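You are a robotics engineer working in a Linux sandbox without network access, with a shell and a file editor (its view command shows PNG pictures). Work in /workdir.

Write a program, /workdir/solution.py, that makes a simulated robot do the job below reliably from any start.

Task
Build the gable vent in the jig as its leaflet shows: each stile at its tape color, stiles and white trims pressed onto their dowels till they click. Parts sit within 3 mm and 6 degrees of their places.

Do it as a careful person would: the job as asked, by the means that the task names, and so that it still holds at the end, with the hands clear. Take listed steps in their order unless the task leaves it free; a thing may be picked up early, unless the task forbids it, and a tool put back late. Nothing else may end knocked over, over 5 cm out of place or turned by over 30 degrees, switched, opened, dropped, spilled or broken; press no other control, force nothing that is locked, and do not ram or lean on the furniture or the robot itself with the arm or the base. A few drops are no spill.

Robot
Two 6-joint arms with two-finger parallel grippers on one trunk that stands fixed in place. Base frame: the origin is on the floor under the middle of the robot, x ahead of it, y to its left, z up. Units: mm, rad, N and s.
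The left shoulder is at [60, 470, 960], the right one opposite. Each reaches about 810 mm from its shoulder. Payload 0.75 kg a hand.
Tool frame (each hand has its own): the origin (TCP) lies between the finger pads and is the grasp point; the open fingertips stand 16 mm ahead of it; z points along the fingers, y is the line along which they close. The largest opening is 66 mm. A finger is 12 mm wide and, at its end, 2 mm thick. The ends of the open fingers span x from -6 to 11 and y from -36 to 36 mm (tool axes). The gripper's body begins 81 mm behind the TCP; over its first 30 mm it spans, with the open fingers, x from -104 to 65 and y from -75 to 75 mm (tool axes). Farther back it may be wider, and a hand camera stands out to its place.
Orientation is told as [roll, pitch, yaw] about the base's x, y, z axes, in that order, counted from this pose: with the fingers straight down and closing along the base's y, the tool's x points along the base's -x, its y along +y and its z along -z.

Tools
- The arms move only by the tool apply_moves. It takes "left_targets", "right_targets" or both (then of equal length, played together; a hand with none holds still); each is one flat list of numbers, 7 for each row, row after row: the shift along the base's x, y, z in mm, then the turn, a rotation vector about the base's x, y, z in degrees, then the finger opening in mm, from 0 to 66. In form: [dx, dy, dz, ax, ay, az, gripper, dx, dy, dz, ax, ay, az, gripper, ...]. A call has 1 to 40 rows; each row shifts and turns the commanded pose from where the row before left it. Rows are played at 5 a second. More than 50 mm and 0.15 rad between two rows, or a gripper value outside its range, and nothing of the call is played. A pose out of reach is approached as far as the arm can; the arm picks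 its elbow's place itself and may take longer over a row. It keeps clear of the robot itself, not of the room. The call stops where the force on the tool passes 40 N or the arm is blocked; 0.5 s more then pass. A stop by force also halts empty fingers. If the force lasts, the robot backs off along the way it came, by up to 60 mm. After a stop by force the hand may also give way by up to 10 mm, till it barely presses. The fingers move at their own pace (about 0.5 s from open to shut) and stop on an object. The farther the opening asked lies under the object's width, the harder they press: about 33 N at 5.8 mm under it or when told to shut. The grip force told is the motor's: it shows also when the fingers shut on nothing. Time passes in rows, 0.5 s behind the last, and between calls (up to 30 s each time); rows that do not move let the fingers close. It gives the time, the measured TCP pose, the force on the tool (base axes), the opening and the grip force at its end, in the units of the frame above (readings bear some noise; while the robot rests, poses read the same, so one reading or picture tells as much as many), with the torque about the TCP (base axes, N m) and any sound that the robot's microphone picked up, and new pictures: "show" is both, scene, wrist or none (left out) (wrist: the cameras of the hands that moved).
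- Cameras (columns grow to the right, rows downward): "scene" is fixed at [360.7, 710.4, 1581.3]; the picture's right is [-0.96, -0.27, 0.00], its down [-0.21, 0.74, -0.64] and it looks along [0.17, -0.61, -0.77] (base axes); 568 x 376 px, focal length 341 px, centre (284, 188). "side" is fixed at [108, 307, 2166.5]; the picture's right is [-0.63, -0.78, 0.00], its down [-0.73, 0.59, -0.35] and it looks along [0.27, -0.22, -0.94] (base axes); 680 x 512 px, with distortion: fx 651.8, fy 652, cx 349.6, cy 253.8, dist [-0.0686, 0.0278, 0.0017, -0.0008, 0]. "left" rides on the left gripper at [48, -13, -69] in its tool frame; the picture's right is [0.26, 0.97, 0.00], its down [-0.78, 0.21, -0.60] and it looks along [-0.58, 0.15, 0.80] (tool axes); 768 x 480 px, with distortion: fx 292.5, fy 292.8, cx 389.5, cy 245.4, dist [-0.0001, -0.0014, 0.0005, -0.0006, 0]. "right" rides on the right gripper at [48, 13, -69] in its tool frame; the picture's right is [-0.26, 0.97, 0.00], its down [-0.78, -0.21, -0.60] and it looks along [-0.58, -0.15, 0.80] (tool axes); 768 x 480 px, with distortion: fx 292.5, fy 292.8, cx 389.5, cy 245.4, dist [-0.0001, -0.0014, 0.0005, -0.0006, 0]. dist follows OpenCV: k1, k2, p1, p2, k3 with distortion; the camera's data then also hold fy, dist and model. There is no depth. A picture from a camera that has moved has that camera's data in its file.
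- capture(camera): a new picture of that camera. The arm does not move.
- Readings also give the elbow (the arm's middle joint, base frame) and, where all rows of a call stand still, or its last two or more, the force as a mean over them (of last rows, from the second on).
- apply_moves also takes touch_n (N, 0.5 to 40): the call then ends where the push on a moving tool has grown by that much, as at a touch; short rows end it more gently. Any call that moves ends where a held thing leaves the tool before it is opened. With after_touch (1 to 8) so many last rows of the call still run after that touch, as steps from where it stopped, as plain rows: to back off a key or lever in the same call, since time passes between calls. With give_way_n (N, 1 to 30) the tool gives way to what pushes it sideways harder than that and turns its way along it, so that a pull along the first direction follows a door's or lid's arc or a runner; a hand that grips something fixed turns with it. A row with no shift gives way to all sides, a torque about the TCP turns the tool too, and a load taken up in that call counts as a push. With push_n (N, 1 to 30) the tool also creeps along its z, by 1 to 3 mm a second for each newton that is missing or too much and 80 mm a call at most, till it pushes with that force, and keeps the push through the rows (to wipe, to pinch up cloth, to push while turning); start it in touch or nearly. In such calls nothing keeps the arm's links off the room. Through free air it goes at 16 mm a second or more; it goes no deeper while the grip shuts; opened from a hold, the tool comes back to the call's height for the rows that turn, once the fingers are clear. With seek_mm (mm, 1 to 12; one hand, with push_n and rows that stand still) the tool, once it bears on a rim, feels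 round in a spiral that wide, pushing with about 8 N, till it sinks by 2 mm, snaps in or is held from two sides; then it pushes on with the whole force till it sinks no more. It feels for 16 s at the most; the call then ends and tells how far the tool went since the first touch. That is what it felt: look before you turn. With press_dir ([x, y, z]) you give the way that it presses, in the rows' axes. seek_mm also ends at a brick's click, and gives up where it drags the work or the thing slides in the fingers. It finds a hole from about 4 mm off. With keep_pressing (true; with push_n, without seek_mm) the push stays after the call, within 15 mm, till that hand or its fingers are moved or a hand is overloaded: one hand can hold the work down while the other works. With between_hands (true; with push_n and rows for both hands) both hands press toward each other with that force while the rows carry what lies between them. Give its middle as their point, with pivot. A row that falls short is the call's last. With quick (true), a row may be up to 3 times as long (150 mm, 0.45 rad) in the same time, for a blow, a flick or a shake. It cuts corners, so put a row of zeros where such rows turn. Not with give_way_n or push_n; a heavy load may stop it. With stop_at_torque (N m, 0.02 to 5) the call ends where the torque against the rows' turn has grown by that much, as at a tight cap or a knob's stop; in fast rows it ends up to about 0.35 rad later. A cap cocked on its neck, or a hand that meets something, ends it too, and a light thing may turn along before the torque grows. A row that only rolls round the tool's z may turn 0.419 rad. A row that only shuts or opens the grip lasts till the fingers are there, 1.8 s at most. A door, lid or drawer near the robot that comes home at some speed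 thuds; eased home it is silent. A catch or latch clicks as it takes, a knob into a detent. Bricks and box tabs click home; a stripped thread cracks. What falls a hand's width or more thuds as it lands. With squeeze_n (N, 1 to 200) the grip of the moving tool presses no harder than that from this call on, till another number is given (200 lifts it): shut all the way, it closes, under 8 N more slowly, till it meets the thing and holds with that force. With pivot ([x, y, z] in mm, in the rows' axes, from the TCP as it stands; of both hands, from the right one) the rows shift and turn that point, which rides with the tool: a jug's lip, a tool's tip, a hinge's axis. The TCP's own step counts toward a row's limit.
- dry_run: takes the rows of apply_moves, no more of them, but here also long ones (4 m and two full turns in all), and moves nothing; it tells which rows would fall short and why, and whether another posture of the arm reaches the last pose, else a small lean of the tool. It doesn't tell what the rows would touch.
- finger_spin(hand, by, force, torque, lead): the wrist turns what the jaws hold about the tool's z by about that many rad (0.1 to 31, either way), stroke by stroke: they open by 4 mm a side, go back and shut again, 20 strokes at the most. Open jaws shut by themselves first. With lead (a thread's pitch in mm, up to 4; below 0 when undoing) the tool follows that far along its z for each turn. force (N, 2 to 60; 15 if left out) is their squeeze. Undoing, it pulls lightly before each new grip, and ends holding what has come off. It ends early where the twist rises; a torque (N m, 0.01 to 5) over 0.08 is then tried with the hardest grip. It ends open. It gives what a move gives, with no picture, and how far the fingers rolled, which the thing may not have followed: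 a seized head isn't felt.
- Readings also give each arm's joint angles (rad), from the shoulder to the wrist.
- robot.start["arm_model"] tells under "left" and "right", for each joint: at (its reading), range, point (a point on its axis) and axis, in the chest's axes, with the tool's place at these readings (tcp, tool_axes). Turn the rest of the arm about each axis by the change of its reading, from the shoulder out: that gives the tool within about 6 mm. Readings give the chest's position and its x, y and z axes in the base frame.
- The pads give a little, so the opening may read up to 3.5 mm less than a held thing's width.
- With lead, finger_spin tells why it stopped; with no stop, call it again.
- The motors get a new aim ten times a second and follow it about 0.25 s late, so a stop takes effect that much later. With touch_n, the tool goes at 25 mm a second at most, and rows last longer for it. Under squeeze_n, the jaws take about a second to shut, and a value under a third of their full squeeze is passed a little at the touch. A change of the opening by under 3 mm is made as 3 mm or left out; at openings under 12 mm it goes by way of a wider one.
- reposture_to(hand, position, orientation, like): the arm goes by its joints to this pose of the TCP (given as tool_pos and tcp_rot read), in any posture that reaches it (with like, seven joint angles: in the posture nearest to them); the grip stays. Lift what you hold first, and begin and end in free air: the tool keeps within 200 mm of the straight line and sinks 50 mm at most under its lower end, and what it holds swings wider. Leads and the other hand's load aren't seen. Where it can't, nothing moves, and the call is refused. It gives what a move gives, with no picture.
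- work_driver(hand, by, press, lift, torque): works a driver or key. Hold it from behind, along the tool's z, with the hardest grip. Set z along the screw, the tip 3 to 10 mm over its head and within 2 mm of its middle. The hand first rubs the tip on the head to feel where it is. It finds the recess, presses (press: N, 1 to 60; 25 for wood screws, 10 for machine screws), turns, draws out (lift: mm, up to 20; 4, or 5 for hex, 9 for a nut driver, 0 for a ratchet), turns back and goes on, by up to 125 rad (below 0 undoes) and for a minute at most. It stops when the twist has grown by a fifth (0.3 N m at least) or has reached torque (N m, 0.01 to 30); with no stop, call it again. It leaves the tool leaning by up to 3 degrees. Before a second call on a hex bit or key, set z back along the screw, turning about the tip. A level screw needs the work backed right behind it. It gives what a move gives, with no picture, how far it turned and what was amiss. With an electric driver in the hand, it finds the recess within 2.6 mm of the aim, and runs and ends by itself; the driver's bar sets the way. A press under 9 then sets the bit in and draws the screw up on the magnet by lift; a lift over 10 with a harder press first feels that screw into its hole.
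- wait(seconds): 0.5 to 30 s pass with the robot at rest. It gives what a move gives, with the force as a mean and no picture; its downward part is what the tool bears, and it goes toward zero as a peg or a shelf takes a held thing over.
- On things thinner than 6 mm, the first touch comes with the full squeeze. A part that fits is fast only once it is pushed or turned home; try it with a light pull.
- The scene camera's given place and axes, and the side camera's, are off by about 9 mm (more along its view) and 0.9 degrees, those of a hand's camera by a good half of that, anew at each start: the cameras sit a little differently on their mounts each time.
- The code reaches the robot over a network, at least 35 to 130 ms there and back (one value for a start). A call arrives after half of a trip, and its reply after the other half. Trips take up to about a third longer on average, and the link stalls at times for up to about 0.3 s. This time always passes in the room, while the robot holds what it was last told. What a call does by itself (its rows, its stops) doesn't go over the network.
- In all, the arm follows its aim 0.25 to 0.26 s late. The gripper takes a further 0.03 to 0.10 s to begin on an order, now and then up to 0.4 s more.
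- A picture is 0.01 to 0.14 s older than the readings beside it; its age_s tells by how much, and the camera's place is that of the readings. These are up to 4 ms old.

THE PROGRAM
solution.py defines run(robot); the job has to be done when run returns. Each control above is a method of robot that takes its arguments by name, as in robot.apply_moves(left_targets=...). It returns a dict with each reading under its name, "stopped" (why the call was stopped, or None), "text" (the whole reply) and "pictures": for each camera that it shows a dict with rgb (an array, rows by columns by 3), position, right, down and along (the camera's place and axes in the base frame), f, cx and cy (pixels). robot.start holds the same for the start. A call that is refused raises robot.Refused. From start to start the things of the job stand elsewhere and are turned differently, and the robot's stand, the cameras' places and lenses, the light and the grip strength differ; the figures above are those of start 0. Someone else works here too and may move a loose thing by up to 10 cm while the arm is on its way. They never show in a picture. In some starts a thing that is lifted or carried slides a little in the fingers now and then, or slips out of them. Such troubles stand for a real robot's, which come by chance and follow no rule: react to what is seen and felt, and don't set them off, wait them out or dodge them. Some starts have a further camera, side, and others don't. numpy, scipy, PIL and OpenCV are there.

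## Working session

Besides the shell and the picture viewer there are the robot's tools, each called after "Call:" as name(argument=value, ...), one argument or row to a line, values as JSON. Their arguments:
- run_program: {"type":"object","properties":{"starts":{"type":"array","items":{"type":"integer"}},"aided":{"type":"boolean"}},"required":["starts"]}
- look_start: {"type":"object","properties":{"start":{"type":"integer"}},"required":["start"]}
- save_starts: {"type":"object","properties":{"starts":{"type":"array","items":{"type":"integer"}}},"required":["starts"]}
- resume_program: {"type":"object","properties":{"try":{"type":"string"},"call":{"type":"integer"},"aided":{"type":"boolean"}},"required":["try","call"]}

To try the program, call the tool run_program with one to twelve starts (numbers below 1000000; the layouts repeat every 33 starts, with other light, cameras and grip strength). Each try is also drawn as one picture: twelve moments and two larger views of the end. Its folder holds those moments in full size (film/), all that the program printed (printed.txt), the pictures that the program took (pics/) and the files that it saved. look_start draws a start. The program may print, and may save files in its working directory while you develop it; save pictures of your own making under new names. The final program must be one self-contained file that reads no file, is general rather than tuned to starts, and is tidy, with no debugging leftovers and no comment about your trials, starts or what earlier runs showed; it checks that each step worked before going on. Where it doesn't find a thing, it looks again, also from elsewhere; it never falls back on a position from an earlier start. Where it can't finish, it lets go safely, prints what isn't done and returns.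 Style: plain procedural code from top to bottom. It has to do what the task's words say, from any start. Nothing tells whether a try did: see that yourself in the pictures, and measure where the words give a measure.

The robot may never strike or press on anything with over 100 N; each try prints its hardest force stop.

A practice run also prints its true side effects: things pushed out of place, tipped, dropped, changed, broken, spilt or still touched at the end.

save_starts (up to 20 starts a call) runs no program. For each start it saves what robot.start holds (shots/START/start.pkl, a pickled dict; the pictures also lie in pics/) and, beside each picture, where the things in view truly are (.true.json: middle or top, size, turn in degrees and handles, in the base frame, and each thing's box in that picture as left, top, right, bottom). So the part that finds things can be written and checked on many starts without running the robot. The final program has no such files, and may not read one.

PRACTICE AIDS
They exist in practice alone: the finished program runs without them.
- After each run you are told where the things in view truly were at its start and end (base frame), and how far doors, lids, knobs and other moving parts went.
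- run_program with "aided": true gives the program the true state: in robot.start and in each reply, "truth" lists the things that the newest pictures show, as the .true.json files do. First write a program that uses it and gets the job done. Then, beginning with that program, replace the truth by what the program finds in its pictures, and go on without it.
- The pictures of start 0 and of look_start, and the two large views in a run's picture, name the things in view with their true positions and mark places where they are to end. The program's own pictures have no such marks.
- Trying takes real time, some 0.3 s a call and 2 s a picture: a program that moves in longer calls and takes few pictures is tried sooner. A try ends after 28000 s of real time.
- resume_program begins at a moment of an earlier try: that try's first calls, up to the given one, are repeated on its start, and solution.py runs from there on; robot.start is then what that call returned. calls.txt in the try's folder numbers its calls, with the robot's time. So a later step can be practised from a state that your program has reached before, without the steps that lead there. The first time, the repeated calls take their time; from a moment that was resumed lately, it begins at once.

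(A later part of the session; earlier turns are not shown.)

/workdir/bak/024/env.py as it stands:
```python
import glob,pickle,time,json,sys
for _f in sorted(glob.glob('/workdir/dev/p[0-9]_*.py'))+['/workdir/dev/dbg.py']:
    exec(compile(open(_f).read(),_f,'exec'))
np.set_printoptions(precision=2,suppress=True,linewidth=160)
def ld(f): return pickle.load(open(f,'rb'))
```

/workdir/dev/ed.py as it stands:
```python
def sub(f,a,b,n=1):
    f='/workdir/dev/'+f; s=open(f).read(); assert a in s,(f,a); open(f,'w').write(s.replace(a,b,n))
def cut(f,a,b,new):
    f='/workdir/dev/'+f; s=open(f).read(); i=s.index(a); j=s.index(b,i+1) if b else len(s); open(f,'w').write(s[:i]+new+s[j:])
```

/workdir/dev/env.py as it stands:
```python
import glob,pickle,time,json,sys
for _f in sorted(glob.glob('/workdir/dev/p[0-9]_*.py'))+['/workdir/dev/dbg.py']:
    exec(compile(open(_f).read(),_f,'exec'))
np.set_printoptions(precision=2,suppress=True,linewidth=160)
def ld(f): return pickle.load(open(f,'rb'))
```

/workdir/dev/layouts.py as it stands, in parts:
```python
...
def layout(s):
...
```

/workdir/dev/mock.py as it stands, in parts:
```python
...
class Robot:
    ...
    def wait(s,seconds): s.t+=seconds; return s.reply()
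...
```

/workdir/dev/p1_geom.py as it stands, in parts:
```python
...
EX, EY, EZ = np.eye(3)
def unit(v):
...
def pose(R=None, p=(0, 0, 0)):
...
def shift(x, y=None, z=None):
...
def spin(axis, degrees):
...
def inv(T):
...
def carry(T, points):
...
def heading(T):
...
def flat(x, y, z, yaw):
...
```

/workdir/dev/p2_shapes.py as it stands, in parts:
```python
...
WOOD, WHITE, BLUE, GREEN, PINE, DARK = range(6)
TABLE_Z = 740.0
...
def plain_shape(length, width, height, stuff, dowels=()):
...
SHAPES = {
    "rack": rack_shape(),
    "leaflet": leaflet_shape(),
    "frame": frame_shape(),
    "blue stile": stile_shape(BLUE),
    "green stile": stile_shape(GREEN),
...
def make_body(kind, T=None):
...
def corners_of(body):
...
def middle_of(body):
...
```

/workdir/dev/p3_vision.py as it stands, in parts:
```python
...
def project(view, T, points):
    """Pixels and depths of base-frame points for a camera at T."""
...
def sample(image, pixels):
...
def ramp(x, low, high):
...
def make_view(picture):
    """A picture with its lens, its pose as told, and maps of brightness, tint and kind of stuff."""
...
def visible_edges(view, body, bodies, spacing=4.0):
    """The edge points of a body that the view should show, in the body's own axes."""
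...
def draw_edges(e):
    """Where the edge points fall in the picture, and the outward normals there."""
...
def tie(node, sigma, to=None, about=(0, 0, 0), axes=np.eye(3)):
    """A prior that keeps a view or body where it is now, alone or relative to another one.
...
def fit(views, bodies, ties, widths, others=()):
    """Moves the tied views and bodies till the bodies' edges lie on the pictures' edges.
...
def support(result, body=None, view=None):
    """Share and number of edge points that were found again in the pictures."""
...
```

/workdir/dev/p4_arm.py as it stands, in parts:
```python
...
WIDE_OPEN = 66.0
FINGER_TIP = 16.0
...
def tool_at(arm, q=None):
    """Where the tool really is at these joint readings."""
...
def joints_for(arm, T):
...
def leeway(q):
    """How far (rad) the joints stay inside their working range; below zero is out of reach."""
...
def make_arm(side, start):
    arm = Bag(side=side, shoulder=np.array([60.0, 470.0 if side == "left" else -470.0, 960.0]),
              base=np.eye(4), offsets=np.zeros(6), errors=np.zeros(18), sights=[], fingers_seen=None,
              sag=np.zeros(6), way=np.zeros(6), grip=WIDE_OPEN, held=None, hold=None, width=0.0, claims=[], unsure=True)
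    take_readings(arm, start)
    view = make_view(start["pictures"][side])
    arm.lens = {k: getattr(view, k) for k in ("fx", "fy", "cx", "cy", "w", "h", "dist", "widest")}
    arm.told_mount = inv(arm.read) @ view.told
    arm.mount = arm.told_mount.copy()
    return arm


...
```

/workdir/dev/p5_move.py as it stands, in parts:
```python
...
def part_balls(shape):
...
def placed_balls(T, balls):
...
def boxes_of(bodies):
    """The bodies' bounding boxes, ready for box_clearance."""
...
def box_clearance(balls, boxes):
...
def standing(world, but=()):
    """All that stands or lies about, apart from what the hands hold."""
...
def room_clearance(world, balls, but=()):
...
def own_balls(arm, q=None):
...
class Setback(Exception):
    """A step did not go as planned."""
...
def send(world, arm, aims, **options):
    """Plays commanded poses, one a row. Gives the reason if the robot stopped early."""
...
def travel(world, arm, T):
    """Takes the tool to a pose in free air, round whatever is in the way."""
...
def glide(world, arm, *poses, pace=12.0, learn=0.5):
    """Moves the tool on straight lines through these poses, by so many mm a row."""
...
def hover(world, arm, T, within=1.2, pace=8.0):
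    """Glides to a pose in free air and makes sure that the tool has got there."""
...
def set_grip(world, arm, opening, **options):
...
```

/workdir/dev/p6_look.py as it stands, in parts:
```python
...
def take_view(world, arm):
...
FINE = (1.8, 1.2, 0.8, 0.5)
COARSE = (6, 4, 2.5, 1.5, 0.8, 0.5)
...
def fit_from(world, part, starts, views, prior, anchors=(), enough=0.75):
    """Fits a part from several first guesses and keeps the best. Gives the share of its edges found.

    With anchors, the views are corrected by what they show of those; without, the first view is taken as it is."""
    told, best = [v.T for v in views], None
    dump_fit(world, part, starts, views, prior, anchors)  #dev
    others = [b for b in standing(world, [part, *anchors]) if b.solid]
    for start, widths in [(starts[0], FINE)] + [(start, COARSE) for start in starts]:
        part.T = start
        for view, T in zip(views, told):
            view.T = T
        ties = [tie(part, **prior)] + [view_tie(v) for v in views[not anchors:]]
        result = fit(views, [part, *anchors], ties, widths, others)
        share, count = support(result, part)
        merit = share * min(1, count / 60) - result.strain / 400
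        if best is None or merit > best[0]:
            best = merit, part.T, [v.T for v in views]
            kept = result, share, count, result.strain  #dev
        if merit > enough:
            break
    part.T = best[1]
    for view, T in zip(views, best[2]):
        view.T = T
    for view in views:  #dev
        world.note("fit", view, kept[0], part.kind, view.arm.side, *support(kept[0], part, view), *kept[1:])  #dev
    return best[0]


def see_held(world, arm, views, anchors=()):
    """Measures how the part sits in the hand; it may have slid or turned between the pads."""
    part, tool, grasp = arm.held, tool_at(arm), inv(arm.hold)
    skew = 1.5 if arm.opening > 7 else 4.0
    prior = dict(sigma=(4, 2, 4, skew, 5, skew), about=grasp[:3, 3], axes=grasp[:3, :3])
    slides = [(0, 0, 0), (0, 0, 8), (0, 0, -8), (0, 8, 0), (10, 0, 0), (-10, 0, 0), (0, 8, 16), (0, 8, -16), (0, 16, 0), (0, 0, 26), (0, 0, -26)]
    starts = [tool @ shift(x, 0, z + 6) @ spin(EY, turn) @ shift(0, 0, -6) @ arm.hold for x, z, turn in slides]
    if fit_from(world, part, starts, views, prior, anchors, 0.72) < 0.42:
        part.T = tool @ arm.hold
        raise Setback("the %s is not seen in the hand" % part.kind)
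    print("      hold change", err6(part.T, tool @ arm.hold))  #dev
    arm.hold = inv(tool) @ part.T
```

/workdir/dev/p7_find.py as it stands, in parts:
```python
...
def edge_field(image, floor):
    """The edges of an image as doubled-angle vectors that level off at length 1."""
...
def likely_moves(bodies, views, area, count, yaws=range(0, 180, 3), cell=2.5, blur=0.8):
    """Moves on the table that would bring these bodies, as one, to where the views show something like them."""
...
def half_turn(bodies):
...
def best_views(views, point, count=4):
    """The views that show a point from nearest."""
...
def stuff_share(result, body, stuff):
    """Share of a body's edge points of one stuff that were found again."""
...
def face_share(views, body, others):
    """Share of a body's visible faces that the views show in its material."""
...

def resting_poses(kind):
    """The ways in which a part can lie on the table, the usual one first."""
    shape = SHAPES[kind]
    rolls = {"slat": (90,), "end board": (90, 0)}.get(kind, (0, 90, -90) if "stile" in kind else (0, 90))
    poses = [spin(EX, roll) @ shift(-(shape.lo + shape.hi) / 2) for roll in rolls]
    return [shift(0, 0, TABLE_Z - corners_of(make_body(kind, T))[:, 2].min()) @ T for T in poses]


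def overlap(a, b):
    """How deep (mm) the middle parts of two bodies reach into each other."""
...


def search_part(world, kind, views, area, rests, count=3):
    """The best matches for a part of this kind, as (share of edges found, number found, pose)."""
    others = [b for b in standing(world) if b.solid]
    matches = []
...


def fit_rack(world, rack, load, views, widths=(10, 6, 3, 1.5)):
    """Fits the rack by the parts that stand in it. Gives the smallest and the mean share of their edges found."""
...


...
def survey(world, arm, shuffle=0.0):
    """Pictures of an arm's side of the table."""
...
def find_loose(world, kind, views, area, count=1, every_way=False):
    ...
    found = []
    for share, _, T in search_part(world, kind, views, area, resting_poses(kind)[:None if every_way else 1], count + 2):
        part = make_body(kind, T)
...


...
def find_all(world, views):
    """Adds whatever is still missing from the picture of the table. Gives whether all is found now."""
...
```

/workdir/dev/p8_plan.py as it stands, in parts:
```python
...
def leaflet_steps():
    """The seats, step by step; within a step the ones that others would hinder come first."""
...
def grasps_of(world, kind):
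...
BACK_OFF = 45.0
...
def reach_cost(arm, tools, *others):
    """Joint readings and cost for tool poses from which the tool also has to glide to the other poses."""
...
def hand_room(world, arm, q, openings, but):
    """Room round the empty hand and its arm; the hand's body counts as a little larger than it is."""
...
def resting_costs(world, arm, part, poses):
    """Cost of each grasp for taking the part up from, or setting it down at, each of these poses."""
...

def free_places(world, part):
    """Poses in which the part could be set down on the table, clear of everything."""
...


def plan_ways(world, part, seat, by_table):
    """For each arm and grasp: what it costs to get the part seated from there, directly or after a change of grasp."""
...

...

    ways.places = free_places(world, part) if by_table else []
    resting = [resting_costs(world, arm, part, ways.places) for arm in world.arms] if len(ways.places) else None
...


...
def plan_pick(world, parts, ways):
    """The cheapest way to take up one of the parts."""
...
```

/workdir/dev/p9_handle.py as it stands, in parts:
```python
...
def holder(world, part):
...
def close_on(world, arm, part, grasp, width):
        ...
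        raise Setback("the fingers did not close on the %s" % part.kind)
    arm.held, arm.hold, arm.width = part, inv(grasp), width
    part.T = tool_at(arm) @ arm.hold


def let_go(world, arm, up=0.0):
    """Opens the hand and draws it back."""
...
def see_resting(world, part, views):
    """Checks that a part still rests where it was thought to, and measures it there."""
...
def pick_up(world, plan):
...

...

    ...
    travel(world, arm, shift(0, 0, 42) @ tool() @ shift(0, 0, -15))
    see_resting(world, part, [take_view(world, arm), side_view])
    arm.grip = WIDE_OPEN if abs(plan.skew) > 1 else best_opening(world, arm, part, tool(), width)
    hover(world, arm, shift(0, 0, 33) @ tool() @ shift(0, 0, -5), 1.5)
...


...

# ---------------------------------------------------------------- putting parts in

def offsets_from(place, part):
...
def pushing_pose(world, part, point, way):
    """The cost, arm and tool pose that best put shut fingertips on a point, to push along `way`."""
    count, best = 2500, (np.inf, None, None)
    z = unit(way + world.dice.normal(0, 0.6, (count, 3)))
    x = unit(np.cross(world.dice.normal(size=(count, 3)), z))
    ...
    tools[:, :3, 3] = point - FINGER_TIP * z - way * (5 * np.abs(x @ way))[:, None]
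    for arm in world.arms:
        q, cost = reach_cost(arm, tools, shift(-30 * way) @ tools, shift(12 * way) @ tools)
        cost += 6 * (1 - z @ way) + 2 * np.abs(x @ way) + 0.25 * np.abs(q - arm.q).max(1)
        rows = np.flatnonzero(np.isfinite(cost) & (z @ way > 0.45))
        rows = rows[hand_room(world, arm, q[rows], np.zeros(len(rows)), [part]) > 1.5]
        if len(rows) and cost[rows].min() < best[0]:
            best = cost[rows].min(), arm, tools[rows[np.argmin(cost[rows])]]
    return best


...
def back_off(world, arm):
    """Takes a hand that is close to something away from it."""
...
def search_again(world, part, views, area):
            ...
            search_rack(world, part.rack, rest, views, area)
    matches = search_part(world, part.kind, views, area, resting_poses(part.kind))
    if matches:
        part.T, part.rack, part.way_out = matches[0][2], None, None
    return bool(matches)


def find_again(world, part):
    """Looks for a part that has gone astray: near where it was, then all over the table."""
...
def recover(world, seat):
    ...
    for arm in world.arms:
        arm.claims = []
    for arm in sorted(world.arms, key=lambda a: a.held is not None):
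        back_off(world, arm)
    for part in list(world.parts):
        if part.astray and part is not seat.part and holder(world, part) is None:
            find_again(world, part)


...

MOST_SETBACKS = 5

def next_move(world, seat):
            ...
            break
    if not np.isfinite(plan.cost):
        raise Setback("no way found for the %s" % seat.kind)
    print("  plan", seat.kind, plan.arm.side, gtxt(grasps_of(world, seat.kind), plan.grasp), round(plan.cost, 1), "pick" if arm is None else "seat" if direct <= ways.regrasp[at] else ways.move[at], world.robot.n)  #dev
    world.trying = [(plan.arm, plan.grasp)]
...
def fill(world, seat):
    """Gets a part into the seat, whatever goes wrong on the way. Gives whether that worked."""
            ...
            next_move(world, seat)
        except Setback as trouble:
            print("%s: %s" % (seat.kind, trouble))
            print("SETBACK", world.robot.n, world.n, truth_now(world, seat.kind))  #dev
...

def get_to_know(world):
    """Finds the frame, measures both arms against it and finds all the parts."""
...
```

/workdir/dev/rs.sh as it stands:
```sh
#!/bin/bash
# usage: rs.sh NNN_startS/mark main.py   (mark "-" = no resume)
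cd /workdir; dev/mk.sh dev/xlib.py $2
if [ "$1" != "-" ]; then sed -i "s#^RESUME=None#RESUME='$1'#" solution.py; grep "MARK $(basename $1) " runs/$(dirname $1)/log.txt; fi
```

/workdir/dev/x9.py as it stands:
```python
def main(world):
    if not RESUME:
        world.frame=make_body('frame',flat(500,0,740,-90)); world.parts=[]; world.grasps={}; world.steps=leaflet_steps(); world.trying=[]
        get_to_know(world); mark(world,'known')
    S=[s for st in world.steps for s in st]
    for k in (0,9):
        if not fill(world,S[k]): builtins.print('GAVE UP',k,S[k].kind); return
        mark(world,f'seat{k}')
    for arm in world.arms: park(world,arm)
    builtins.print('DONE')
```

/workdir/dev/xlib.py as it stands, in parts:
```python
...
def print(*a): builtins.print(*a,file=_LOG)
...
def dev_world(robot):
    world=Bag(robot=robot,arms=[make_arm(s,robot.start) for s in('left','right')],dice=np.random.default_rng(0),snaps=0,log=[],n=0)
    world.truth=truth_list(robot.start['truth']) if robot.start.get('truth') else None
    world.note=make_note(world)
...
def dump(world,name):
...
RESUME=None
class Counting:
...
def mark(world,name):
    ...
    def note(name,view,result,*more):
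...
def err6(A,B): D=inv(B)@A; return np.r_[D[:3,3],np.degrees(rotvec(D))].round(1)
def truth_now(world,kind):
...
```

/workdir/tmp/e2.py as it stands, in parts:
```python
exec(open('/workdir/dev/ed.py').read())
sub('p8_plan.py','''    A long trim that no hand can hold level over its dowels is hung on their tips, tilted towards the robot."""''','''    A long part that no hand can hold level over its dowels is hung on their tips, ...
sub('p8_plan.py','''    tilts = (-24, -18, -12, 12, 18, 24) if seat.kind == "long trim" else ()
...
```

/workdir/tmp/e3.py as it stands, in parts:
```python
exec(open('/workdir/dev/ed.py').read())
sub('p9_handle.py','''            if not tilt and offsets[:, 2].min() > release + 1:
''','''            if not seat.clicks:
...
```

```bash
cd /workdir; for s in 0 26 29; do echo "=== $s"; sed -n '/MARK known/,$p' runs/026_start$s/log.txt | grep -v " fit \| search \|hold change\|resting\|closed\|press left [14] \|press right [14] " | sed -e 's/left hand out of reach.*first touch/OOR/' | cut -c1-130; done
```

```text
=== 0
MARK known 60
  plan green stile left w22x3a30 16.1 pick 60
  plan green stile left w22x3a30 16.1 pass 71
  plan green stile right w6x80a0 13.0 seat 93
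      entry 0.0 0.0 1.0
      seen at [-0.4  0.8 20.8 -0.4  0.9 20.2]
      felt [ 0.4  0.  10.1  0.4 -0.   9.9] [-3.8 -3.4  1.3]
      seen at [-0.1 -0.1 10.2 -0.1  0.   9.7]
      push at 28 cost 4.9 lean 52
  >> 132 heard: snap
      press right 26 [-5.7 -4.4 22.5] [-4.1  8.9 16.1 -5.9 -1.3  0.5] [15.6 10.4 -2.6]
      seated at [-0.   1.1  0.  -0.   0.2  0.2] [ 0.4 -0.  -0.3]
MARK seat0 140
  plan long trim left w40x100a-40 22.4 pick 140
long trim: the fingers did not close on the long trim
SETBACK 151 90 [([563.0, 323.0, 749.0], -3, [740.0, 758.0]), ([633.0, 431.0, 749.0], 162, [740.0, 758.0])]
   again long trim True [632.69 434.15 748.19] 162.75408126064218
  plan long trim left w40x100a-40 22.6 pick 164
  plan long trim left w40x100a-40 21.5 seat 176
      entry 1.0 24.0 5.0
      seen at [ 0.2  1.3 16.9  0.2  1.7 17.1]
      felt [ 0.7  0.7  6.4  0.7 -0.2  6.6] [-10.    5.4   2.9]
      seen at [ 0.2  0.1  7.2  0.2 -0.3  8. ]
  >> 197 OOR: [1.2, -1.0, -2.7]
      seen at [ 0.4 -0.5  5.6  0.4  0.6  5.9]
      seated at [ 0.2 -0.2  1.4  0.2  1.7  1. ] [-0.2  0.1  0.6]
      push at 28 cost 4.4 lean 46
long trim: the right hand does not get to its place
SETBACK 216 107 [([662.0, -19.0, 806.0], -89, [797.0, 816.0]), ([633.0, 431.0, 749.0], 162, [740.0, 758.0])]
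      seated at [ 0.  -0.6  2.2  0.   0.5  1.5] [0.1 0.2 0.3]
      push at 65 cost 2.3 lean 42
  >> 241 heard: snap
      press right 30 [-8.6 -4.6 22. ] [-4.6 16.4 16.2 -7.7 -1.7  0.4] [19.9 12.5 -0.7]
      seated at [-0.1  0.4  0.8 -0.1 -0.1  0.7] [ 0.5  0.  -0.1]
MARK seat9 248
=== 26
MARK known 59
  plan green stile left w6x-80a0 14.9 pick 59
  plan green stile left w6x-80a0 13.2 seat 72
      entry 0.0 0.0 1.0
      seen at [-0.6 -0.1 20.7 -0.6  0.5 20.6]
      felt [-0.1  1.7 13.9 -0.1  1.7 15. ] [-3.9  4.   0. ]
      seen at [ 0.1  1.6 13.9  0.1  1.8 15.7]
  >> 94 the left tool went since the first touch: [0.7, -1.1, -3.0]
      seen at [ 0.4  0.6  0.6  0.3 -0.   2.6]
      push at -56 cost 4.9 lean 46
  >> 105 heard: snap
      press left 26 [-2.9  2.7 22.6] [-1.1  9.8 12.9 -6.2 -0.9 -0.6] [14.  -8.  -1.8]
      seated at [-0.1  0.3  0.4 -0.1 -0.3  0.6] [ 0.5 -0.1 -0.2]
MARK seat0 112
  plan long trim left w40x80a-40 20.6 pick 112
  plan long trim left w40x80a-40 18.4 seat 122
      entry 1.0 24.0 5.0
      seen at [ 1.5 -0.6 17.2  1.5 -0.4 17.4]
      felt [ 0.5  2.6  9.6  0.5  2.6 10.8] [-6.7  2.7  0.7]
      seen at [-0.4  2.1  9.4 -0.4  2.3 11.1]
  >> 148 the left tool went since the first touch: [1.4, -0.9, -1.6]
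      seen at [ 0.1  1.7  5.7  0.1 -1.   6.9]
      seated at [0.3 0.5 1.8 0.3 0.2 1.8] [ 0.5  0.  -0.1]
      push at -28 cost 4.4 lean 48
  >> 162 heard: snap
      press left 30 [-5.6  3.8 23.2] [  0.6 -13.7  16.8   7.6   0.2  -0.8] [ 18. -12.  -1.]
      seated at [-0.2  0.6  0.9 -0.2  0.3  0.4] [ 0.8  0.1 -0.1]
MARK seat9 171
=== 29
MARK known 57
  plan green stile left w22x-36a40 8.8 pick 57
  plan green stile left w22x-36a40 8.5 seat 70
      entry 0.0 12.0 9.0
      seen at [-0.5  1.1 19.7 -0.5  0.6 19.8]
      felt [ 0.9  1.9 13.6  0.9  2.  14.1] [-7.2  3.   1.2]
      seen at [ 0.7  2.5 13.4  0.7  1.9 14.4]
  >> 98 the left tool went since the first touch: [-0.1, 1.8, -8.5] | stopped in row 2 (left hand): it sank and bears again, or is
      seen at [-0.7 -0.7  5.7 -0.7 -1.6  6.7]
      seated at [-0.2  0.6  1.3 -0.2  0.3  1.5] [ 0.3 -0.  -0.1]
      push at 0 cost 2.3 lean 40
  >> 125 heard: snap
      press left 30 [-8.2  7.1 22.6] [ 9.8  7.3 14.6 -6.2  3.1 -0.7] [17.  -7.2 -4.8]
      seated at [-0.   0.7  0.2 -0.  -0.4  1.1] [ 0.9 -0.3 -0.3]
MARK seat0 132
  plan long trim left w40x20a-20 12.0 pick 132
  plan long trim left w40x20a-20 12.0 seat 147
      entry 1.0 24.0 5.0
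      seen at [-0.5 -0.7 17.3 -0.5 -0.5 16.7]
      felt [2.  1.2 6.5 2.  0.8 6.9] [-7.1  5.2  1.5]
      seen at [ 0.9 -0.3  7.3  0.9 -0.6  7.3]
  >> 166 the left tool went since the first touch: [2.5, 0.5, -1.6]
      seen at [-0.1  0.7  6.2 -0.1  0.8  6. ]
      seated at [-0.1  0.9  1.8 -0.1  0.4  1.7] [-0.1  0.  -0.1]
      push at 0 cost 2.0 lean 42
  >> 186 heard: snap
      press left 30 [-7.6  4.4 23.3] [ -5.5 -15.2  16.3   7.6  -1.1   0.1] [ 19.5 -11.9  -2.2]
      seated at [ 0.3 -0.   0.8  0.3 -0.3  1.2] [ 0.2 -0.1 -0.1]
MARK seat9 195
```

```bash
cd /workdir; cat > tmp/t42.py <<'E'
exec(open('/workdir/dev/env.py').read())
def loadf(fn):
    f=ld(fn); V=[]
    for v in f['views']:
        rgb=cv2.imdecode(v['rgb'],1); L=v['lens']; T=v['T']
        view=make_view(dict(rgb=rgb,f=L['fx'],fy=L['fy'],cx=L['cx'],cy=L['cy'],dist=L['dist'],right=T[:3,0],down=T[:3,1],along=T[:3,2],position=T[:3,3]))
        view.free=np.unpackbits(v['free'])[:view.h*view.w].reshape(view.h,view.w).astype(np.float32); V.append(view)
    return f,V,[make_body(k,T) for k,T in f['bodies']]
def hole_darkness(views, part, z):
    x = 80.0 if part.kind == "long trim" else 35.0
    ring = np.array([(np.cos(a), np.sin(a), 0) for a in np.arange(12) * np.pi / 6])
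    spots = np.array([(s * x + dx, dy, z) for s in (-1, 1) for dx in (-3, 0, 3) for dy in (-2, 0, 2)])
    points = carry(part.T, spots[:, None] + np.vstack([1.2 * ring, 9 * ring]))
    dips = []
    for view in views:
        eye = unit(carry(inv(part.T), view.T[:3, 3]) - spots)[:, 2] * (1 if z else -1)
        pixels, depth = project(view, view.T, points)
        light = sample(view.light, pixels)
        seen = (eye > 0.3) & (sample(view.free, pixels).min(1) > 0.99) & (depth.min(1) > 20)
        dip = np.where(seen, np.percentile(light[:, 12:], 15, axis=1) - light[:, :12].mean(1), -np.inf).reshape(2, -1).max(1)
        dips += list(dip[np.isfinite(dip)])
    return np.array(dips)
if __name__=='__main__':
  for fn in sorted(glob.glob('/workdir/runs/02[456]_*/f*.pkl')):
    if 'trim' not in ld(fn)['bodies'][0][0]: continue
    f,V,B=loadf(fn); a,b=hole_darkness(V,B[0],18),hole_darkness(V,B[0],0)
    if len(b) or (len(a) and a.max()>0.06): print(fn[14:],B[0].kind,round(B[0].T[2,3]),'top',a,'bottom',b)
E
python tmp/t42.py | head -50
```

```text
024_start16/f216.pkl short trim 831 top [ 0.07 -0.   -0.18 -0.02] bottom []
024_start16/f218.pkl short trim 814 top [ 0.06 -0.01 -0.04 -0.02] bottom []
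```

```bash
cd /workdir; cat > tmp/e4.py <<'E'
exec(open('/workdir/dev/ed.py').read())
# wide search for a held part
sub('p6_look.py','''    for start, widths in [(starts[0], FINE)] + [(start, COARSE) for start in starts]:
''','''    for start, widths in [(starts[0], FINE)] + [(start, COARSE) for start in starts]:
''')
sub('p6_look.py','''        merit = share * min(1, count / 60) - result.strain / 400
''','''        merit = share * min(1, count / 60) - result.strain / 400 - 0.03 * (start is not starts[0])
''')
cut('p6_look.py','def see_held',None,'''def slipped_poses(arm, far):
    """Poses that the held part would have after sliding or turning between the pads, a little or far."""
    part, tool = arm.held, tool_at(arm)
    slides = [(0, 0, 0), (0, 0, 8), (0, 0, -8), (0, 8, 0), (10, 0, 0), (-10, 0, 0), (0, 8, 16), (0, 8, -16), (0, 16, 0),
              (0, 0, 26), (0, 0, -26)] + far * [(0, 6, side * turn) for turn in (38, 50, 65, 80) for side in (-1, 1)]
    poses = [tool @ shift(x, 0, z + 6) @ spin(EY, turn) @ shift(0, 0, -6) @ arm.hold for x, z, turn in slides]
    grip = carry(inv(arm.hold), (0, 0, 10))
    if far and arm.width < 7:
        poses += [poses[0] @ shift(grip) @ spin(EZ, turn) @ shift(-grip) for turn in range(12, 360, 12)]
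    elif far:
        poses += [poses[0] @ shift(x, 0, 0) for x in range(-104, 105, 13) if abs(grip[0] - x) < part.shape.hi[0]]
    return poses


def see_held(world, arm, views, anchors=()):
    """Measures how the part sits in the hand. After a setback, every way in which it may have slipped is tried."""
    part, tool, grasp = arm.held, tool_at(arm), inv(arm.hold)
    skew = 1.5 if arm.opening > 7 else 4.0
    prior = dict(sigma=(4, 2, 4, skew, 5, skew), about=grasp[:3, 3], axes=grasp[:3, :3])
    wary, arm.wary = arm.wary, False
    if fit_from(world, part, slipped_poses(arm, wary), views, prior, anchors, 0.93 if wary else 0.72) < 0.42:
        part.T, arm.unseen = tool @ arm.hold, arm.unseen + 1
        raise Setback("the %s is not seen in the hand" % part.kind)
    print("      hold change", err6(part.T, tool @ arm.hold))  #dev
    arm.hold, arm.unseen = inv(tool) @ part.T, 0
''')
sub('p4_arm.py','claims=[], unsure=True)','claims=[],\n              unsure=True, wary=False, unseen=0)')
sub('p9_handle.py','''        arm.claims = []
    for arm in sorted''','''        arm.claims, arm.wary = [], arm.held is not None
    for arm in sorted''')
sub('p9_handle.py','arm.held, arm.hold, arm.width = part, inv(grasp), width','arm.held, arm.hold, arm.width, arm.unseen = part, inv(grasp), width, 0')

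# holes
sub('p7_find.py','def resting_poses(kind):','''def hole_darkness(views, trim, z):
    """How much darker than their surroundings the places of a trim's holes look on its face at height z."""
    x = 80.0 if trim.kind == "long trim" else 35.0
    ring = np.array([(np.cos(a), np.sin(a), 0) for a in np.arange(12) * np.pi / 6])
    spots = np.array([(side * x + dx, dy, z) for side in (-1, 1) for dx in (-3, 0, 3) for dy in (-2, 0, 2)])
    points, dips = carry(trim.T, spots[:, None] + np.vstack([1.2 * ring, 9 * ring])), []
    for view in views:
        facing = unit(carry(inv(trim.T), view.T[:3, 3]) - spots)[:, 2] * (1 if z else -1)
        pixels, depth = project(view, view.T, points)
        light = sample(view.light, pixels)
        seen = (facing > 0.3) & (sample(view.free, pixels).min(1) > 0.99) & (depth.min(1) > 20)
        dip = np.where(seen, np.percentile(light[:, 12:], 15, axis=1) - light[:, :12].mean(1), -np.inf)
        dips += [d for d in dip.reshape(2, -1).max(1) if np.isfinite(d)]
    return np.median(dips) if dips else 0.1


def is_upside_down(views, part):
    """Whether a trim's holes show on the face that was taken for its top."""
    if "trim" in part.kind: print("      holes", hole_darkness(views, part, part.shape.hi[2]), hole_darkness(views, part, 0))  #dev
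    return "trim" in part.kind and hole_darkness(views, part, part.shape.hi[2]) > hole_darkness(views, part, 0)


def resting_poses(kind):''')
sub('p9_handle.py','''    see_resting(world, part, [take_view(world, arm), side_view])
''','''    views = [take_view(world, arm), side_view]
    see_resting(world, part, views)
    if is_upside_down(views, part):
        part.T = part.T @ shift(0, 0, part.shape.hi[2]) @ spin(EX, 180)
        raise Setback("the %s lies with its holes the other way" % part.kind)
''')

# lay down, shove
sub('p9_handle.py','''# ---------------------------------------------------------------- putting parts in
''','''def lay_down(world, arm):
    """Lowers the held part onto a free spot of the table, however it sits in the hand, and lets go."""
    part = arm.held
    rests = [on_table(part.kind, spin(EX, roll)) for roll in (0, 90, 180, 270)]
    tools = free_places(world, part, rests, 3000) @ inv(arm.hold)
    q, cost = reach_cost(arm, tools, shift(0, 0, 70) @ tools, tools @ shift(0, 0, -BACK_OFF))
    rows = np.flatnonzero(np.isfinite(cost))
    room = hand_room(world, arm, q[rows], np.full(len(rows), min(arm.width + 12, WIDE_OPEN)), [part])
    if not (room > 0).any():
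        raise Setback("no place to lay the %s down" % part.kind)
    tool = tools[rows[np.argmin(np.where(room > 0, cost[rows] - np.minimum(room, 10), np.inf))]]
    travel(world, arm, shift(0, 0, 70) @ tool)
    send(world, arm, [shift(0, 0, -down) @ arm.aim for down in range(4, 73, 4)], touch_n=12)
    part.astray = True
    let_go(world, arm, 20)


def fingertip_poses(world, way, count):
    """Tool poses, leaning this way and that, that put the shut fingertips on the origin from against `way`."""
    z = unit(way + world.dice.normal(0, 0.6, (count, 3)))
    x = unit(np.cross(world.dice.normal(size=(count, 3)), z))
    tools = np.tile(np.eye(4), (count, 1, 1))
    tools[:, :3, :3] = np.stack([x, np.cross(z, x), z], -1)
    tools[:, :3, 3] = -FINGER_TIP * z - way * (5 * np.abs(x @ way))[:, None]
    return tools[z @ way > 0.45]


def shoves(part):
    """Pushes on the sides of a lying part: where each begins, and the part's moves along the way."""
    middle, along = middle_of(part), unit(part.T[:3, 0] * (1, 1, 0))
    across, corners = np.cross(EZ, along), corners_of(part)
    half, thick = np.ptp(corners @ along) / 2, np.ptp(corners @ across) / 2
    foot, options = np.r_[middle[:2], corners[:, 2].min() + 3.5], []
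    for side in (-1, 1):
        for far in (20, 35, 50, 70):
            steps = np.r_[-14, np.linspace(0, far, 6)]
            for way, reach in ((along, half), (across, thick)):
                options.append(Bag(at=foot - side * (reach + 3) * way, far=far, moves=[shift(side * s * way) for s in steps]))
            for x in (-0.75 * half, 0.75 * half):
                arm_length = x + half * half / (3 * x)
                pivot = middle + (x - arm_length) * along
                options.append(Bag(at=foot + x * along - side * (thick + 3) * across, far=far, moves=[
                    shift(pivot) @ spin(EZ, np.degrees(side * s / arm_length)) @ shift(-pivot) for s in steps]))
    return options


def shove(world, parts, ways):
    """Pushes one of the parts, which no hand can grasp as it lies, to where one can."""
    best = Bag(cost=np.inf)
    for part in (p for p in parts if p.rack is None):
        options, others = shoves(part), boxes_of(standing(world, [part]))
        ends = [option.moves[-1] @ part.T for option in options]
        gains = np.min([(resting_costs(world, arm, part, ends) + ways.cost[a]).min(1) for a, arm in enumerate(world.arms)], 0)
        for option, gain in zip(options, gains + [option.far / 20 for option in options]):
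            balls = placed_balls(np.array(option.moves[1:]) @ part.T, part_balls(part.shape))
            room = box_clearance(balls, others)
            if gain >= best.cost or room.min() < min(room[0], 4) - 1 or balls[..., 0].min() < world.frame.T[0, 3] - 125:
                continue
            tips = fingertip_poses(world, -EZ, 600)
            tools = np.array([shift(carry(move, option.at)) @ tips for move in option.moves])
            for arm in world.arms:
                q, cost = reach_cost(arm, tools[0], tools[-1], shift(0, 0, 40) @ tools[0], shift(0, 0, 40) @ tools[-1])
                rows = np.flatnonzero(gain + cost < best.cost)
                rows = rows[hand_room(world, arm, q[rows], np.zeros(len(rows)), []) > 2]
                rows = rows[hand_room(world, arm, joints_for(arm, tools[-1, rows]), np.zeros(len(rows)), [part]) > 2]
                if len(rows):
                    k = rows[np.argmin(cost[rows] + 3 * tips[rows, 2, 2])]
                    best = Bag(cost=gain + cost[k], arm=arm, part=part, tools=tools[:, k], end=option.moves[-1] @ part.T)
    if not np.isfinite(best.cost):
        raise Setback("no way found to take up a %s" % parts[0].kind)
    print("  shove", best.arm.side, best.cost, middle_of(best.part), heading(best.part.T), "->", best.end[:3, 3], heading(best.end))  #dev
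    arm, best.arm.grip = best.arm, 0
    travel(world, arm, shift(0, 0, 40) @ best.tools[0])
    hover(world, arm, best.tools[0], 2.0)
    best.part.astray = True
    glide(world, arm, *best.tools[1:], pace=4)
    best.part.T = best.end
    glide(world, arm, best.tools[-2], shift(0, 0, 40) @ best.tools[-2], pace=6)
    find_again(world, best.part)


# ---------------------------------------------------------------- putting parts in
''')
cut('p9_handle.py','''    count, best = 2500, (np.inf, None, None)
''','''    for arm in world.arms:
        q, cost = reach_cost(arm, tools, shift(-30''','''    tools, best = shift(point) @ fingertip_poses(world, way, 2500), (np.inf, None, None)
    x, z = tools[:, :3, 0], tools[:, :3, 2]
''')
sub('p9_handle.py','rows = np.flatnonzero(np.isfinite(cost) & (z @ way > 0.45))','rows = np.flatnonzero(np.isfinite(cost))')
cut('p7_find.py','def resting_poses','def overlap','''def on_table(kind, turn):
    """The pose of a part that is turned so and lies on the table with its middle over the origin."""
    T = turn @ shift(-(SHAPES[kind].lo + SHAPES[kind].hi) / 2)
    return shift(0, 0, TABLE_Z - corners_of(make_body(kind, T))[:, 2].min()) @ T


def resting_poses(kind):
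    """The ways in which a part can lie on the table, the usual one first."""
    rolls = {"slat": (90,), "end board": (90, 0)}.get(kind, (0, 90, -90) if "stile" in kind else (0, 90))
    return [on_table(kind, spin(EX, roll)) for roll in rolls]


''')
cut('p8_plan.py','def free_places','def plan_ways','''def free_places(world, part, rests, count):
    """Poses in which the part could be set down on the table, clear of everything."""
    x, balls = world.frame.T[0, 3], part_balls(part.shape)
    poses = np.array([flat(x + dx, y, 0, yaw) @ rest for rest in rests
                      for dx in (-80, -20, 40) for y in range(-540, 541, 60) for yaw in range(0, 360, 30)])
    spots = placed_balls(poses, balls)
    good = (box_clearance(spots, boxes_of(standing(world, [part]))) > 22) & (spots[..., 0].min(1) > x - 125)
    return world.dice.permutation(poses[good])[:count]


''')
sub('p8_plan.py','free_places(world, part) if by_table','free_places(world, part, resting_poses(part.kind)[:1], 260) if by_table')

# job
sub('p9_handle.py','''    for part in list(world.parts):
        if part.astray and part is not seat.part and holder(world, part) is None:
            find_again(world, part)
''','''    for arm in world.arms:
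        if arm.held is not None and arm.unseen > 2:
            lay_down(world, arm)
    for part in list(world.parts):
        if part.astray and part is not seat.part and holder(world, part) is None:
            find_again(world, part)
    if all(p.placed for p in world.parts if p.kind == seat.kind):
        find_all(world, survey(world, world.arms[0], 1.0) + survey(world, world.arms[1], 1.0))
''')
sub('p9_handle.py','''    if not np.isfinite(plan.cost):
        raise Setback("no way found for the %s" % seat.kind)
''','''    if arm is None and plan.cost > 45:
        return shove(world, parts, ways)
    if not np.isfinite(plan.cost):
        lay_down(world, arm)
        return find_again(world, parts[0] if len(parts) == 1 else next(p for p in parts if p.astray))
''')
sub('p9_handle.py','''        lay_down(world, arm)
        return find_again(world, parts[0] if len(parts) == 1 else next(p for p in parts if p.astray))
''','''        lay_down(world, arm)
        raise Setback("no way found for the %s as it was held" % seat.kind)
''')
sub('p9_handle.py','MOST_SETBACKS = 5','MOST_SETBACKS = 14')
sub('p9_handle.py','except Setback as trouble:\n            print("%s: %s" % (seat.kind, trouble))','except (Setback, world.robot.Refused) as trouble:\n            print("%s: %s" % (seat.kind, trouble))')
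s=open('/workdir/dev/p9_handle.py').read()
s+='''

def finish(world):
    """Lays down what a hand still holds and draws both arms back."""
    for arm in sorted(world.arms, key=lambda a: a.held is None):
        for action in (back_off, lay_down, lay_down, park):
            try:
                if action is not lay_down or arm.held is not None:
                    action(world, arm)
            except (Setback, world.robot.Refused) as trouble:
                print("%s arm: %s" % (arm.side, trouble))


def make_world(robot):
    return Bag(robot=robot, arms=[make_arm(side, robot.start) for side in ("left", "right")],
               frame=make_body("frame"), fixtures=[], parts=[], grasps={}, trying=[], snaps=0, dice=np.random.default_rng(0))
'''
open('/workdir/dev/p9_handle.py','w').write(s)
sub('xlib.py','''    world=Bag(robot=robot,arms=[make_arm(s,robot.start) for s in('left','right')],dice=np.random.default_rng(0),snaps=0,log=[],n=0)
''','''    world=make_world(robot); world.log=[]; world.n=0; world.steps=leaflet_steps()
''')
E
python tmp/e4.py
cat > dev/x6.py <<'E'
def main(world):
    if not RESUME:
        get_to_know(world); mark(world,'known')
    for k,seat in enumerate([s for st in world.steps for s in st]):
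        if not fill(world,seat): builtins.print('GAVE UP',k,seat.kind); break
        mark(world,f'seat{k}')
    else: builtins.print('DONE')
    finish(world)
E
grep -n "world.frame" dev/p7_find.py | head -5; grep -n "def mask_arms" -A3 dev/p6_look.py | head -3
```

```text
209:    poses[:, :3, :3], poses[:, :3, 3] = turns(2, np.radians(yaw)), world.frame.T[:3, 3] + np.column_stack([x, y, 0 * x])
271:            world.frame.T = flat(seen[0, 3], seen[1, 3], TABLE_Z, heading(seen))
278:    centre = world.frame.T[:3, 3]
290:            yaw = int(heading(world.frame.T))
291:            seen = spot_frame(world, view, np.repeat(world.frame.T[:2, 3], 2) + (-80, 80, -80, 80), range(yaw - 16, yaw + 17, 4))
16:def mask_arms(world, view):
17-    view.free[:] = 1
18-    view.free[:4] = view.free[-4:] = view.free[:, :4] = view.free[:, -4:] = 0
```

```bash
cd /workdir; cat > tmp/e5.py <<'E'
exec(open('/workdir/dev/ed.py').read())
cut('p7_find.py','def search_part','def fit_rack','''def rate_pose(world, part, views, doubt):
    """Fits a part from where it is supposed to be. Gives how well the views bear that out, or 0."""
    others, near = [b for b in standing(world) if b.solid], best_views(views, middle_of(part))
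    if not near or any(overlap(part, b) > 7 for b in others if b.kind not in ("frame", "leaflet", "rack")):
        return 0.0
    result = fit(near, [part], [tie(part, doubt)], (10, 6, 3, 1.5), others)
    share, found = support(result)
    tape = stuff_share(result, part, BLUE if part.kind == "blue stile" else GREEN) if "stile" in part.kind else 1.0
    faces = face_share(near, part, others)
    world.note("search", near[0], result, part.kind, middle_of(part), heading(part.T), share, found, tape, faces)  #dev
    return share + 0.3 * tape if share > 0.55 and found > 60 and faces > 0.8 else 0.0


def search_part(world, kind, views, area, rests, count=3):
    """The best matches for a part of this kind that lies flat on the table, as (merit, pose)."""
    matches = []
    for rest in rests:
        part = make_body(kind, rest)
        for _, move in likely_moves([part], views, area, count + sum(p.shape.material == part.shape.material for p in world.parts) // 3):
            for T in [move @ rest] + [move @ half_turn([make_body(kind, rest)]) @ rest] * (kind in ("blue stile", "green stile", "end board")):
                part.T = T
                matches.append((rate_pose(world, part, views, (6, 2)), part.T))
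    return sorted((m for m in matches if m[0] > 0), key=lambda m: -m[0])


def fresh_edges(view, known, material):
    """The edge field of a view where it shows the material, less the edges that known things account for."""
    field = edge_field(view.feature, 0.03)
    drawn = np.zeros_like(field)
    for body in known:
        e = visible_edges(view, body, known, 2.0)
        if len(e.at):
            draw_edges(e)
            for (x, y), (nx, ny) in zip(e.pixel, e.normal):
                cv2.circle(drawn, (int(round(x)), int(round(y))), 3, (nx * nx - ny * ny, 2 * nx * ny), -1)
    near = cv2.dilate(np.ascontiguousarray(view.stuff[..., material]), np.ones((5, 5))) * view.free
    return cv2.GaussianBlur(field * (near * (1 - ramp((unit(field) * drawn).sum(2), 0.85, 0.96)))[..., None], (0, 0), 1.3).astype(np.float32)


def edge_match(view, points, directions):
    """How much of a fresh edge the view shows at each point, running in that direction."""
    pixels, depth = project(view, view.T, points)
    t = unit(project(view, view.T, points + directions)[0] - pixels)
    found = sample(view.fresh, pixels)
    return (found[..., 0] * (t[..., 1] ** 2 - t[..., 0] ** 2) - 2 * found[..., 1] * t[..., 0] * t[..., 1]) * (depth > 40)


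def straight_edges(view):
    """The rays to the two ends of the view's longest fresh straight edges."""
    grey = [np.clip(gain * view.feature[..., k] + 60 * k, 0, 255).astype(np.uint8) for k, gain in ((0, 85), (1, 110))]
    ends = np.vstack([np.zeros((1, 1, 4))] + [lines for lines in (cv2.createLineSegmentDetector().detect(g)[0] for g in grey) if lines is not None])
    ends = ends.reshape(-1, 2, 2)
    span = ends[:, 1] - ends[:, 0]
    strength = np.linalg.norm(sample(view.fresh, ends[:, :1] + np.linspace(0, 1, 12)[:, None] * span[:, None]), axis=2).mean(1)
    ends = ends[np.argsort(-strength * np.linalg.norm(span, axis=1))[:30]]
    return unit(np.dstack([(ends - (view.cx, view.cy)) / (view.fx, view.fy), np.ones((len(ends), 2))])) @ view.T[:3, :3].T


def edges_in_space(views, length, count):
    """Straight edges on which the views agree, as middles and directions."""
    rays, lines = [straight_edges(view) for view in views], []
    for i, j in ((i, j) for i in range(len(views)) for j in range(len(views)) if i != j):
        eye, normals = views[i].T[:3, 3], unit(np.cross(rays[j][:, 0], rays[j][:, 1]))
        reach = (normals @ (views[j].T[:3, 3] - eye)) / (rays[i] @ normals.T + 1e-9)
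        lines.append((eye + reach[..., None] * rays[i][:, :, None]).transpose(0, 2, 1, 3).reshape(-1, 2, 3))
    lines = np.concatenate(lines)
    size = np.linalg.norm(lines[:, 1] - lines[:, 0], axis=1)
    lines = lines[(lines[..., 2].min(1) > TABLE_Z - 4) & (lines[..., 2].max(1) < TABLE_Z + 170) & (size > 30) & (size < length + 15)][:30000]
    span = lines[:, 1:] - lines[:, :1]
    points = lines[:, :1] + np.linspace(0.05, 0.95, 10)[:, None] * span
    agreement = np.sort([edge_match(view, points, unit(span)).mean(1) for view in views], 0)[-3:].clip(0).prod(0)
    best = []
    for k in np.argsort(-agreement * np.linalg.norm(span[:, 0], axis=1))[:600]:
        if len(best) < count and all(np.linalg.norm(np.cross(lines[k] - middle, way), axis=1).max() > 4 for middle, way in best):
            best.append((lines[k].mean(0), unit(span[k, 0])))
    return best


def search_tumbled(world, kind, views):
    """The best matches for a part of this kind that may lie any way and on anything, as (merit, pose)."""
    shape = SHAPES[kind]
    size, centre = shape.hi - shape.lo, (shape.lo + shape.hi) / 2
    outline = plain_shape(*size, shape.material)
    at, along, n1, n2 = (a[::len(a) // 60] for a in (outline.at, outline.along, outline.n1, outline.n2))
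    for view in views:
        view.fresh = fresh_edges(view, [b for b in standing(world) if b.solid], shape.material)
    lying = np.array([shift(x, 0, 0) @ spin(EX, roll) @ shift(0, side * size[1] / 2, 0) for roll in range(0, 360, 12)
                      for side in (-1, 1) for x in np.linspace(-0.36, 0.36, 17) * size[0]])
    guesses = []
    for middle, way in edges_in_space(views, size[0], 24):
        across = unit(np.cross(EZ, way))
        poses = pose(np.column_stack([way, across, np.cross(way, across)]), middle) @ lying
        turn = np.swapaxes(poses[:, :3, :3], 1, 2)
        points, score = at @ turn + poses[:, None, :3, 3], 0.0
        for view in views:
            facing = [((n @ turn) * (view.T[:3, 3] - points)).sum(2) > 0 for n in (n1, n2)]
            score += (edge_match(view, points, along @ turn) * (1.0 * (facing[0] | facing[1]) - 0.4 * (facing[0] & facing[1]))).mean(1)
        score[points[..., 2].min(1) < TABLE_Z - 5] = 0
        guesses.append((score.max(), poses[np.argmax(score)]))
    matches, tried = [], []
    for score, T in sorted(guesses, key=lambda g: -g[0]):
        spots = np.sort(corners_of(make_body(kind, T)), 0)
        if len(tried) < 4 and all(np.abs(spots - other).max() > 6 for other in tried):
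            tried.append(spots)
            print("      guess", round(score, 2), T[:3, 3], T[:3, 0], T[:3, 2])  #dev
            for axis in [None] + [EX] * (kind == "end board") + [EX, EY, EZ] * ("stile" in kind):
                part = make_body(kind, T if axis is None else T @ shift(centre) @ spin(axis, 180) @ shift(-centre))
                matches.append((rate_pose(world, part, views, (5, 5)), part.T))
    return sorted((m for m in matches if m[0] > 0), key=lambda m: -m[0])


''')
sub('p7_find.py','''    tape = stuff_share(result, part, BLUE if part.kind == "blue stile" else GREEN) if "stile" in part.kind else 1.0
''','''    tape = stuff_share(result, part, BLUE if part.kind == "blue stile" else GREEN) if "stile" in part.kind else 1.0
    hidden = "stile" in part.kind and not any(np.isin(e.stuff, (BLUE, GREEN)).any() for e in result.edges)
''')
sub('p7_find.py','if share > 0.55 and found > 60 and faces > 0.8 else','if share > 0.55 and found > 60 and (tape > 0.4 or hidden) and faces > 0.8 else')
sub('p7_find.py','for share, _, T in search_part(','for _, T in search_part(')
sub('p9_handle.py','''    matches = search_part(world, part.kind, views, area, resting_poses(part.kind))
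    if matches:
        part.T, part.rack, part.way_out = matches[0][2], None, None
''','''    dump_search(world, part, views, area)  #dev
    matches = search_part(world, part.kind, views, area, resting_poses(part.kind)) + search_tumbled(world, part.kind, views)
    if matches:
        part.T, part.rack, part.way_out = max(matches, key=lambda m: m[0])[1], None, None
''')
s=open('/workdir/dev/xlib.py').read()
s+='''def pack(v): return dict(rgb=cv2.imencode('.png',v.rgb)[1],T=v.T,free=np.packbits(v.free>0.5),side=v.arm.side,q=v.q,lens=v.arm.lens,opening=v.opening)
def dump_search(world,part,views,area):
    pickle.dump(dict(bodies=[(b.kind,b.T) for b in [part]+[b for b in standing(world) if b.solid]],area=area,truth=truth_now(world,part.kind),views=[pack(v) for v in views]),open(f's{world.n+1:03d}.pkl','wb'))
'''
open('/workdir/dev/xlib.py','w').write(s)
E
python tmp/e5.py
cat > dev/x10.py <<'E'
def grab(world,kind):
    parts=[p for p in world.parts if p.kind==kind and not p.placed and not p.astray and not getattr(p,'used',0)]
    G=grasps_of(world,kind); plan=plan_pick(world,parts,Bag(cost=G.cost+G.penalty)); pick_up(world,plan); plan.part.used=1
    return plan.arm,plan.part
def drop(world,kind,spot,z,tilt=25,roll=0):
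    try:
        arm,part=grab(world,kind); c=(part.shape.lo+part.shape.hi)/2
        for k in range(3000):
            T=shift(*(np.array(spot)+world.dice.normal(0,12+k/50,2)),z)@spin(EZ,world.dice.uniform(0,360))@spin(EY,world.dice.uniform(-tilt,tilt))@spin(EX,roll+world.dice.uniform(-1,1)*(tilt+k/30))@shift(-c)
            q=joints_for(arm,T@inv(arm.hold))
            if leeway(q)>0.1 and room_clearance(world,own_balls(arm,q))>12: break
        travel(world,arm,T@inv(arm.hold)); arm.held=None; set_grip(world,arm,66); world.robot.wait(seconds=1.5); part.astray=True
        print('DROP',kind,world.n,middle_of(part),truth_now(world,kind))
        back_off(world,arm); find_again(world,part); print('      pose',part.T[:3,0],part.T[:3,2],corners_of(part)[:,2].min().round(),corners_of(part)[:,2].max().round())
    except Setback as e: print('drop failed',kind,e); [back_off(world,a) for a in world.arms]
def main(world):
    get_to_know(world); S=[s for st in world.steps for s in st]; x,y=world.frame.T[:2,3]; rack=next(b for b in world.fixtures if b.kind=='rack').T[:2,3]
    world.dice=np.random.default_rng(int(x+y))
    if y>50:
        drop(world,'green stile',(x,y+20),860); drop(world,'blue stile',(x+60,y+380),860); drop(world,'short trim',rack,870)
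        drop(world,'end board',(x,y-90),880); drop(world,'slat',(x,y-480),830); drop(world,'long trim',(x,y+330),880,60,120)
    else:
        for k in (0,1,2): fill(world,S[k])
        drop(world,'slat',(x,y+40),870); drop(world,'slat',rack,870); drop(world,'long trim',(x,y+260),840,20,130); drop(world,'short trim',(x,y-80),880)
        drop(world,'end board',(x,y-190),860); drop(world,'long trim',(x,y),900)
    finish(world); builtins.print('DONE')
E
dev/rs.sh - dev/x10.py; python - <<'E'
import sys; sys.path.insert(0,'/workdir/dev')
from layouts import layout
for s in range(33):
    if s!=30: print(s,[t['centre'][:2] for t in layout(s) if t['name']=='screen frame'][0],end='; ')
E
```

```text
0 [580.0, -20.0]; 1 [430.0, -20.0]; 2 [480.0, 30.0]; 3 [530.0, 80.0]; 4 [530.0, 80.0]; 5 [580.0, 30.0]; 6 [480.0, 80.0]; 7 [430.0, 30.0]; 8 [480.0, 130.0]; 9 [580.0, -20.0]; 10 [480.0, 80.0]; 11 [430.0, 30.0]; 12 [480.0, 80.0]; 13 [530.0, 30.0]; 14 [480.0, -70.0]; 15 [430.0, 30.0]; 16 [480.0, 30.0]; 17 [430.0, -20.0]; 18 [530.0, -20.0]; 19 [480.0, 80.0]; 20 [480.0, 30.0]; 21 [430.0, 80.0]; 22 [480.0, -70.0]; 23 [430.0, 30.0]; 24 [430.0, 30.0]; 25 [580.0, 80.0]; 26 [580.0, 30.0]; 27 [530.0, 80.0]; 28 [530.0, 80.0]; 29 [530.0, 30.0]; 31 [480.0, 80.0]; 32 [530.0, 30.0]; 
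```

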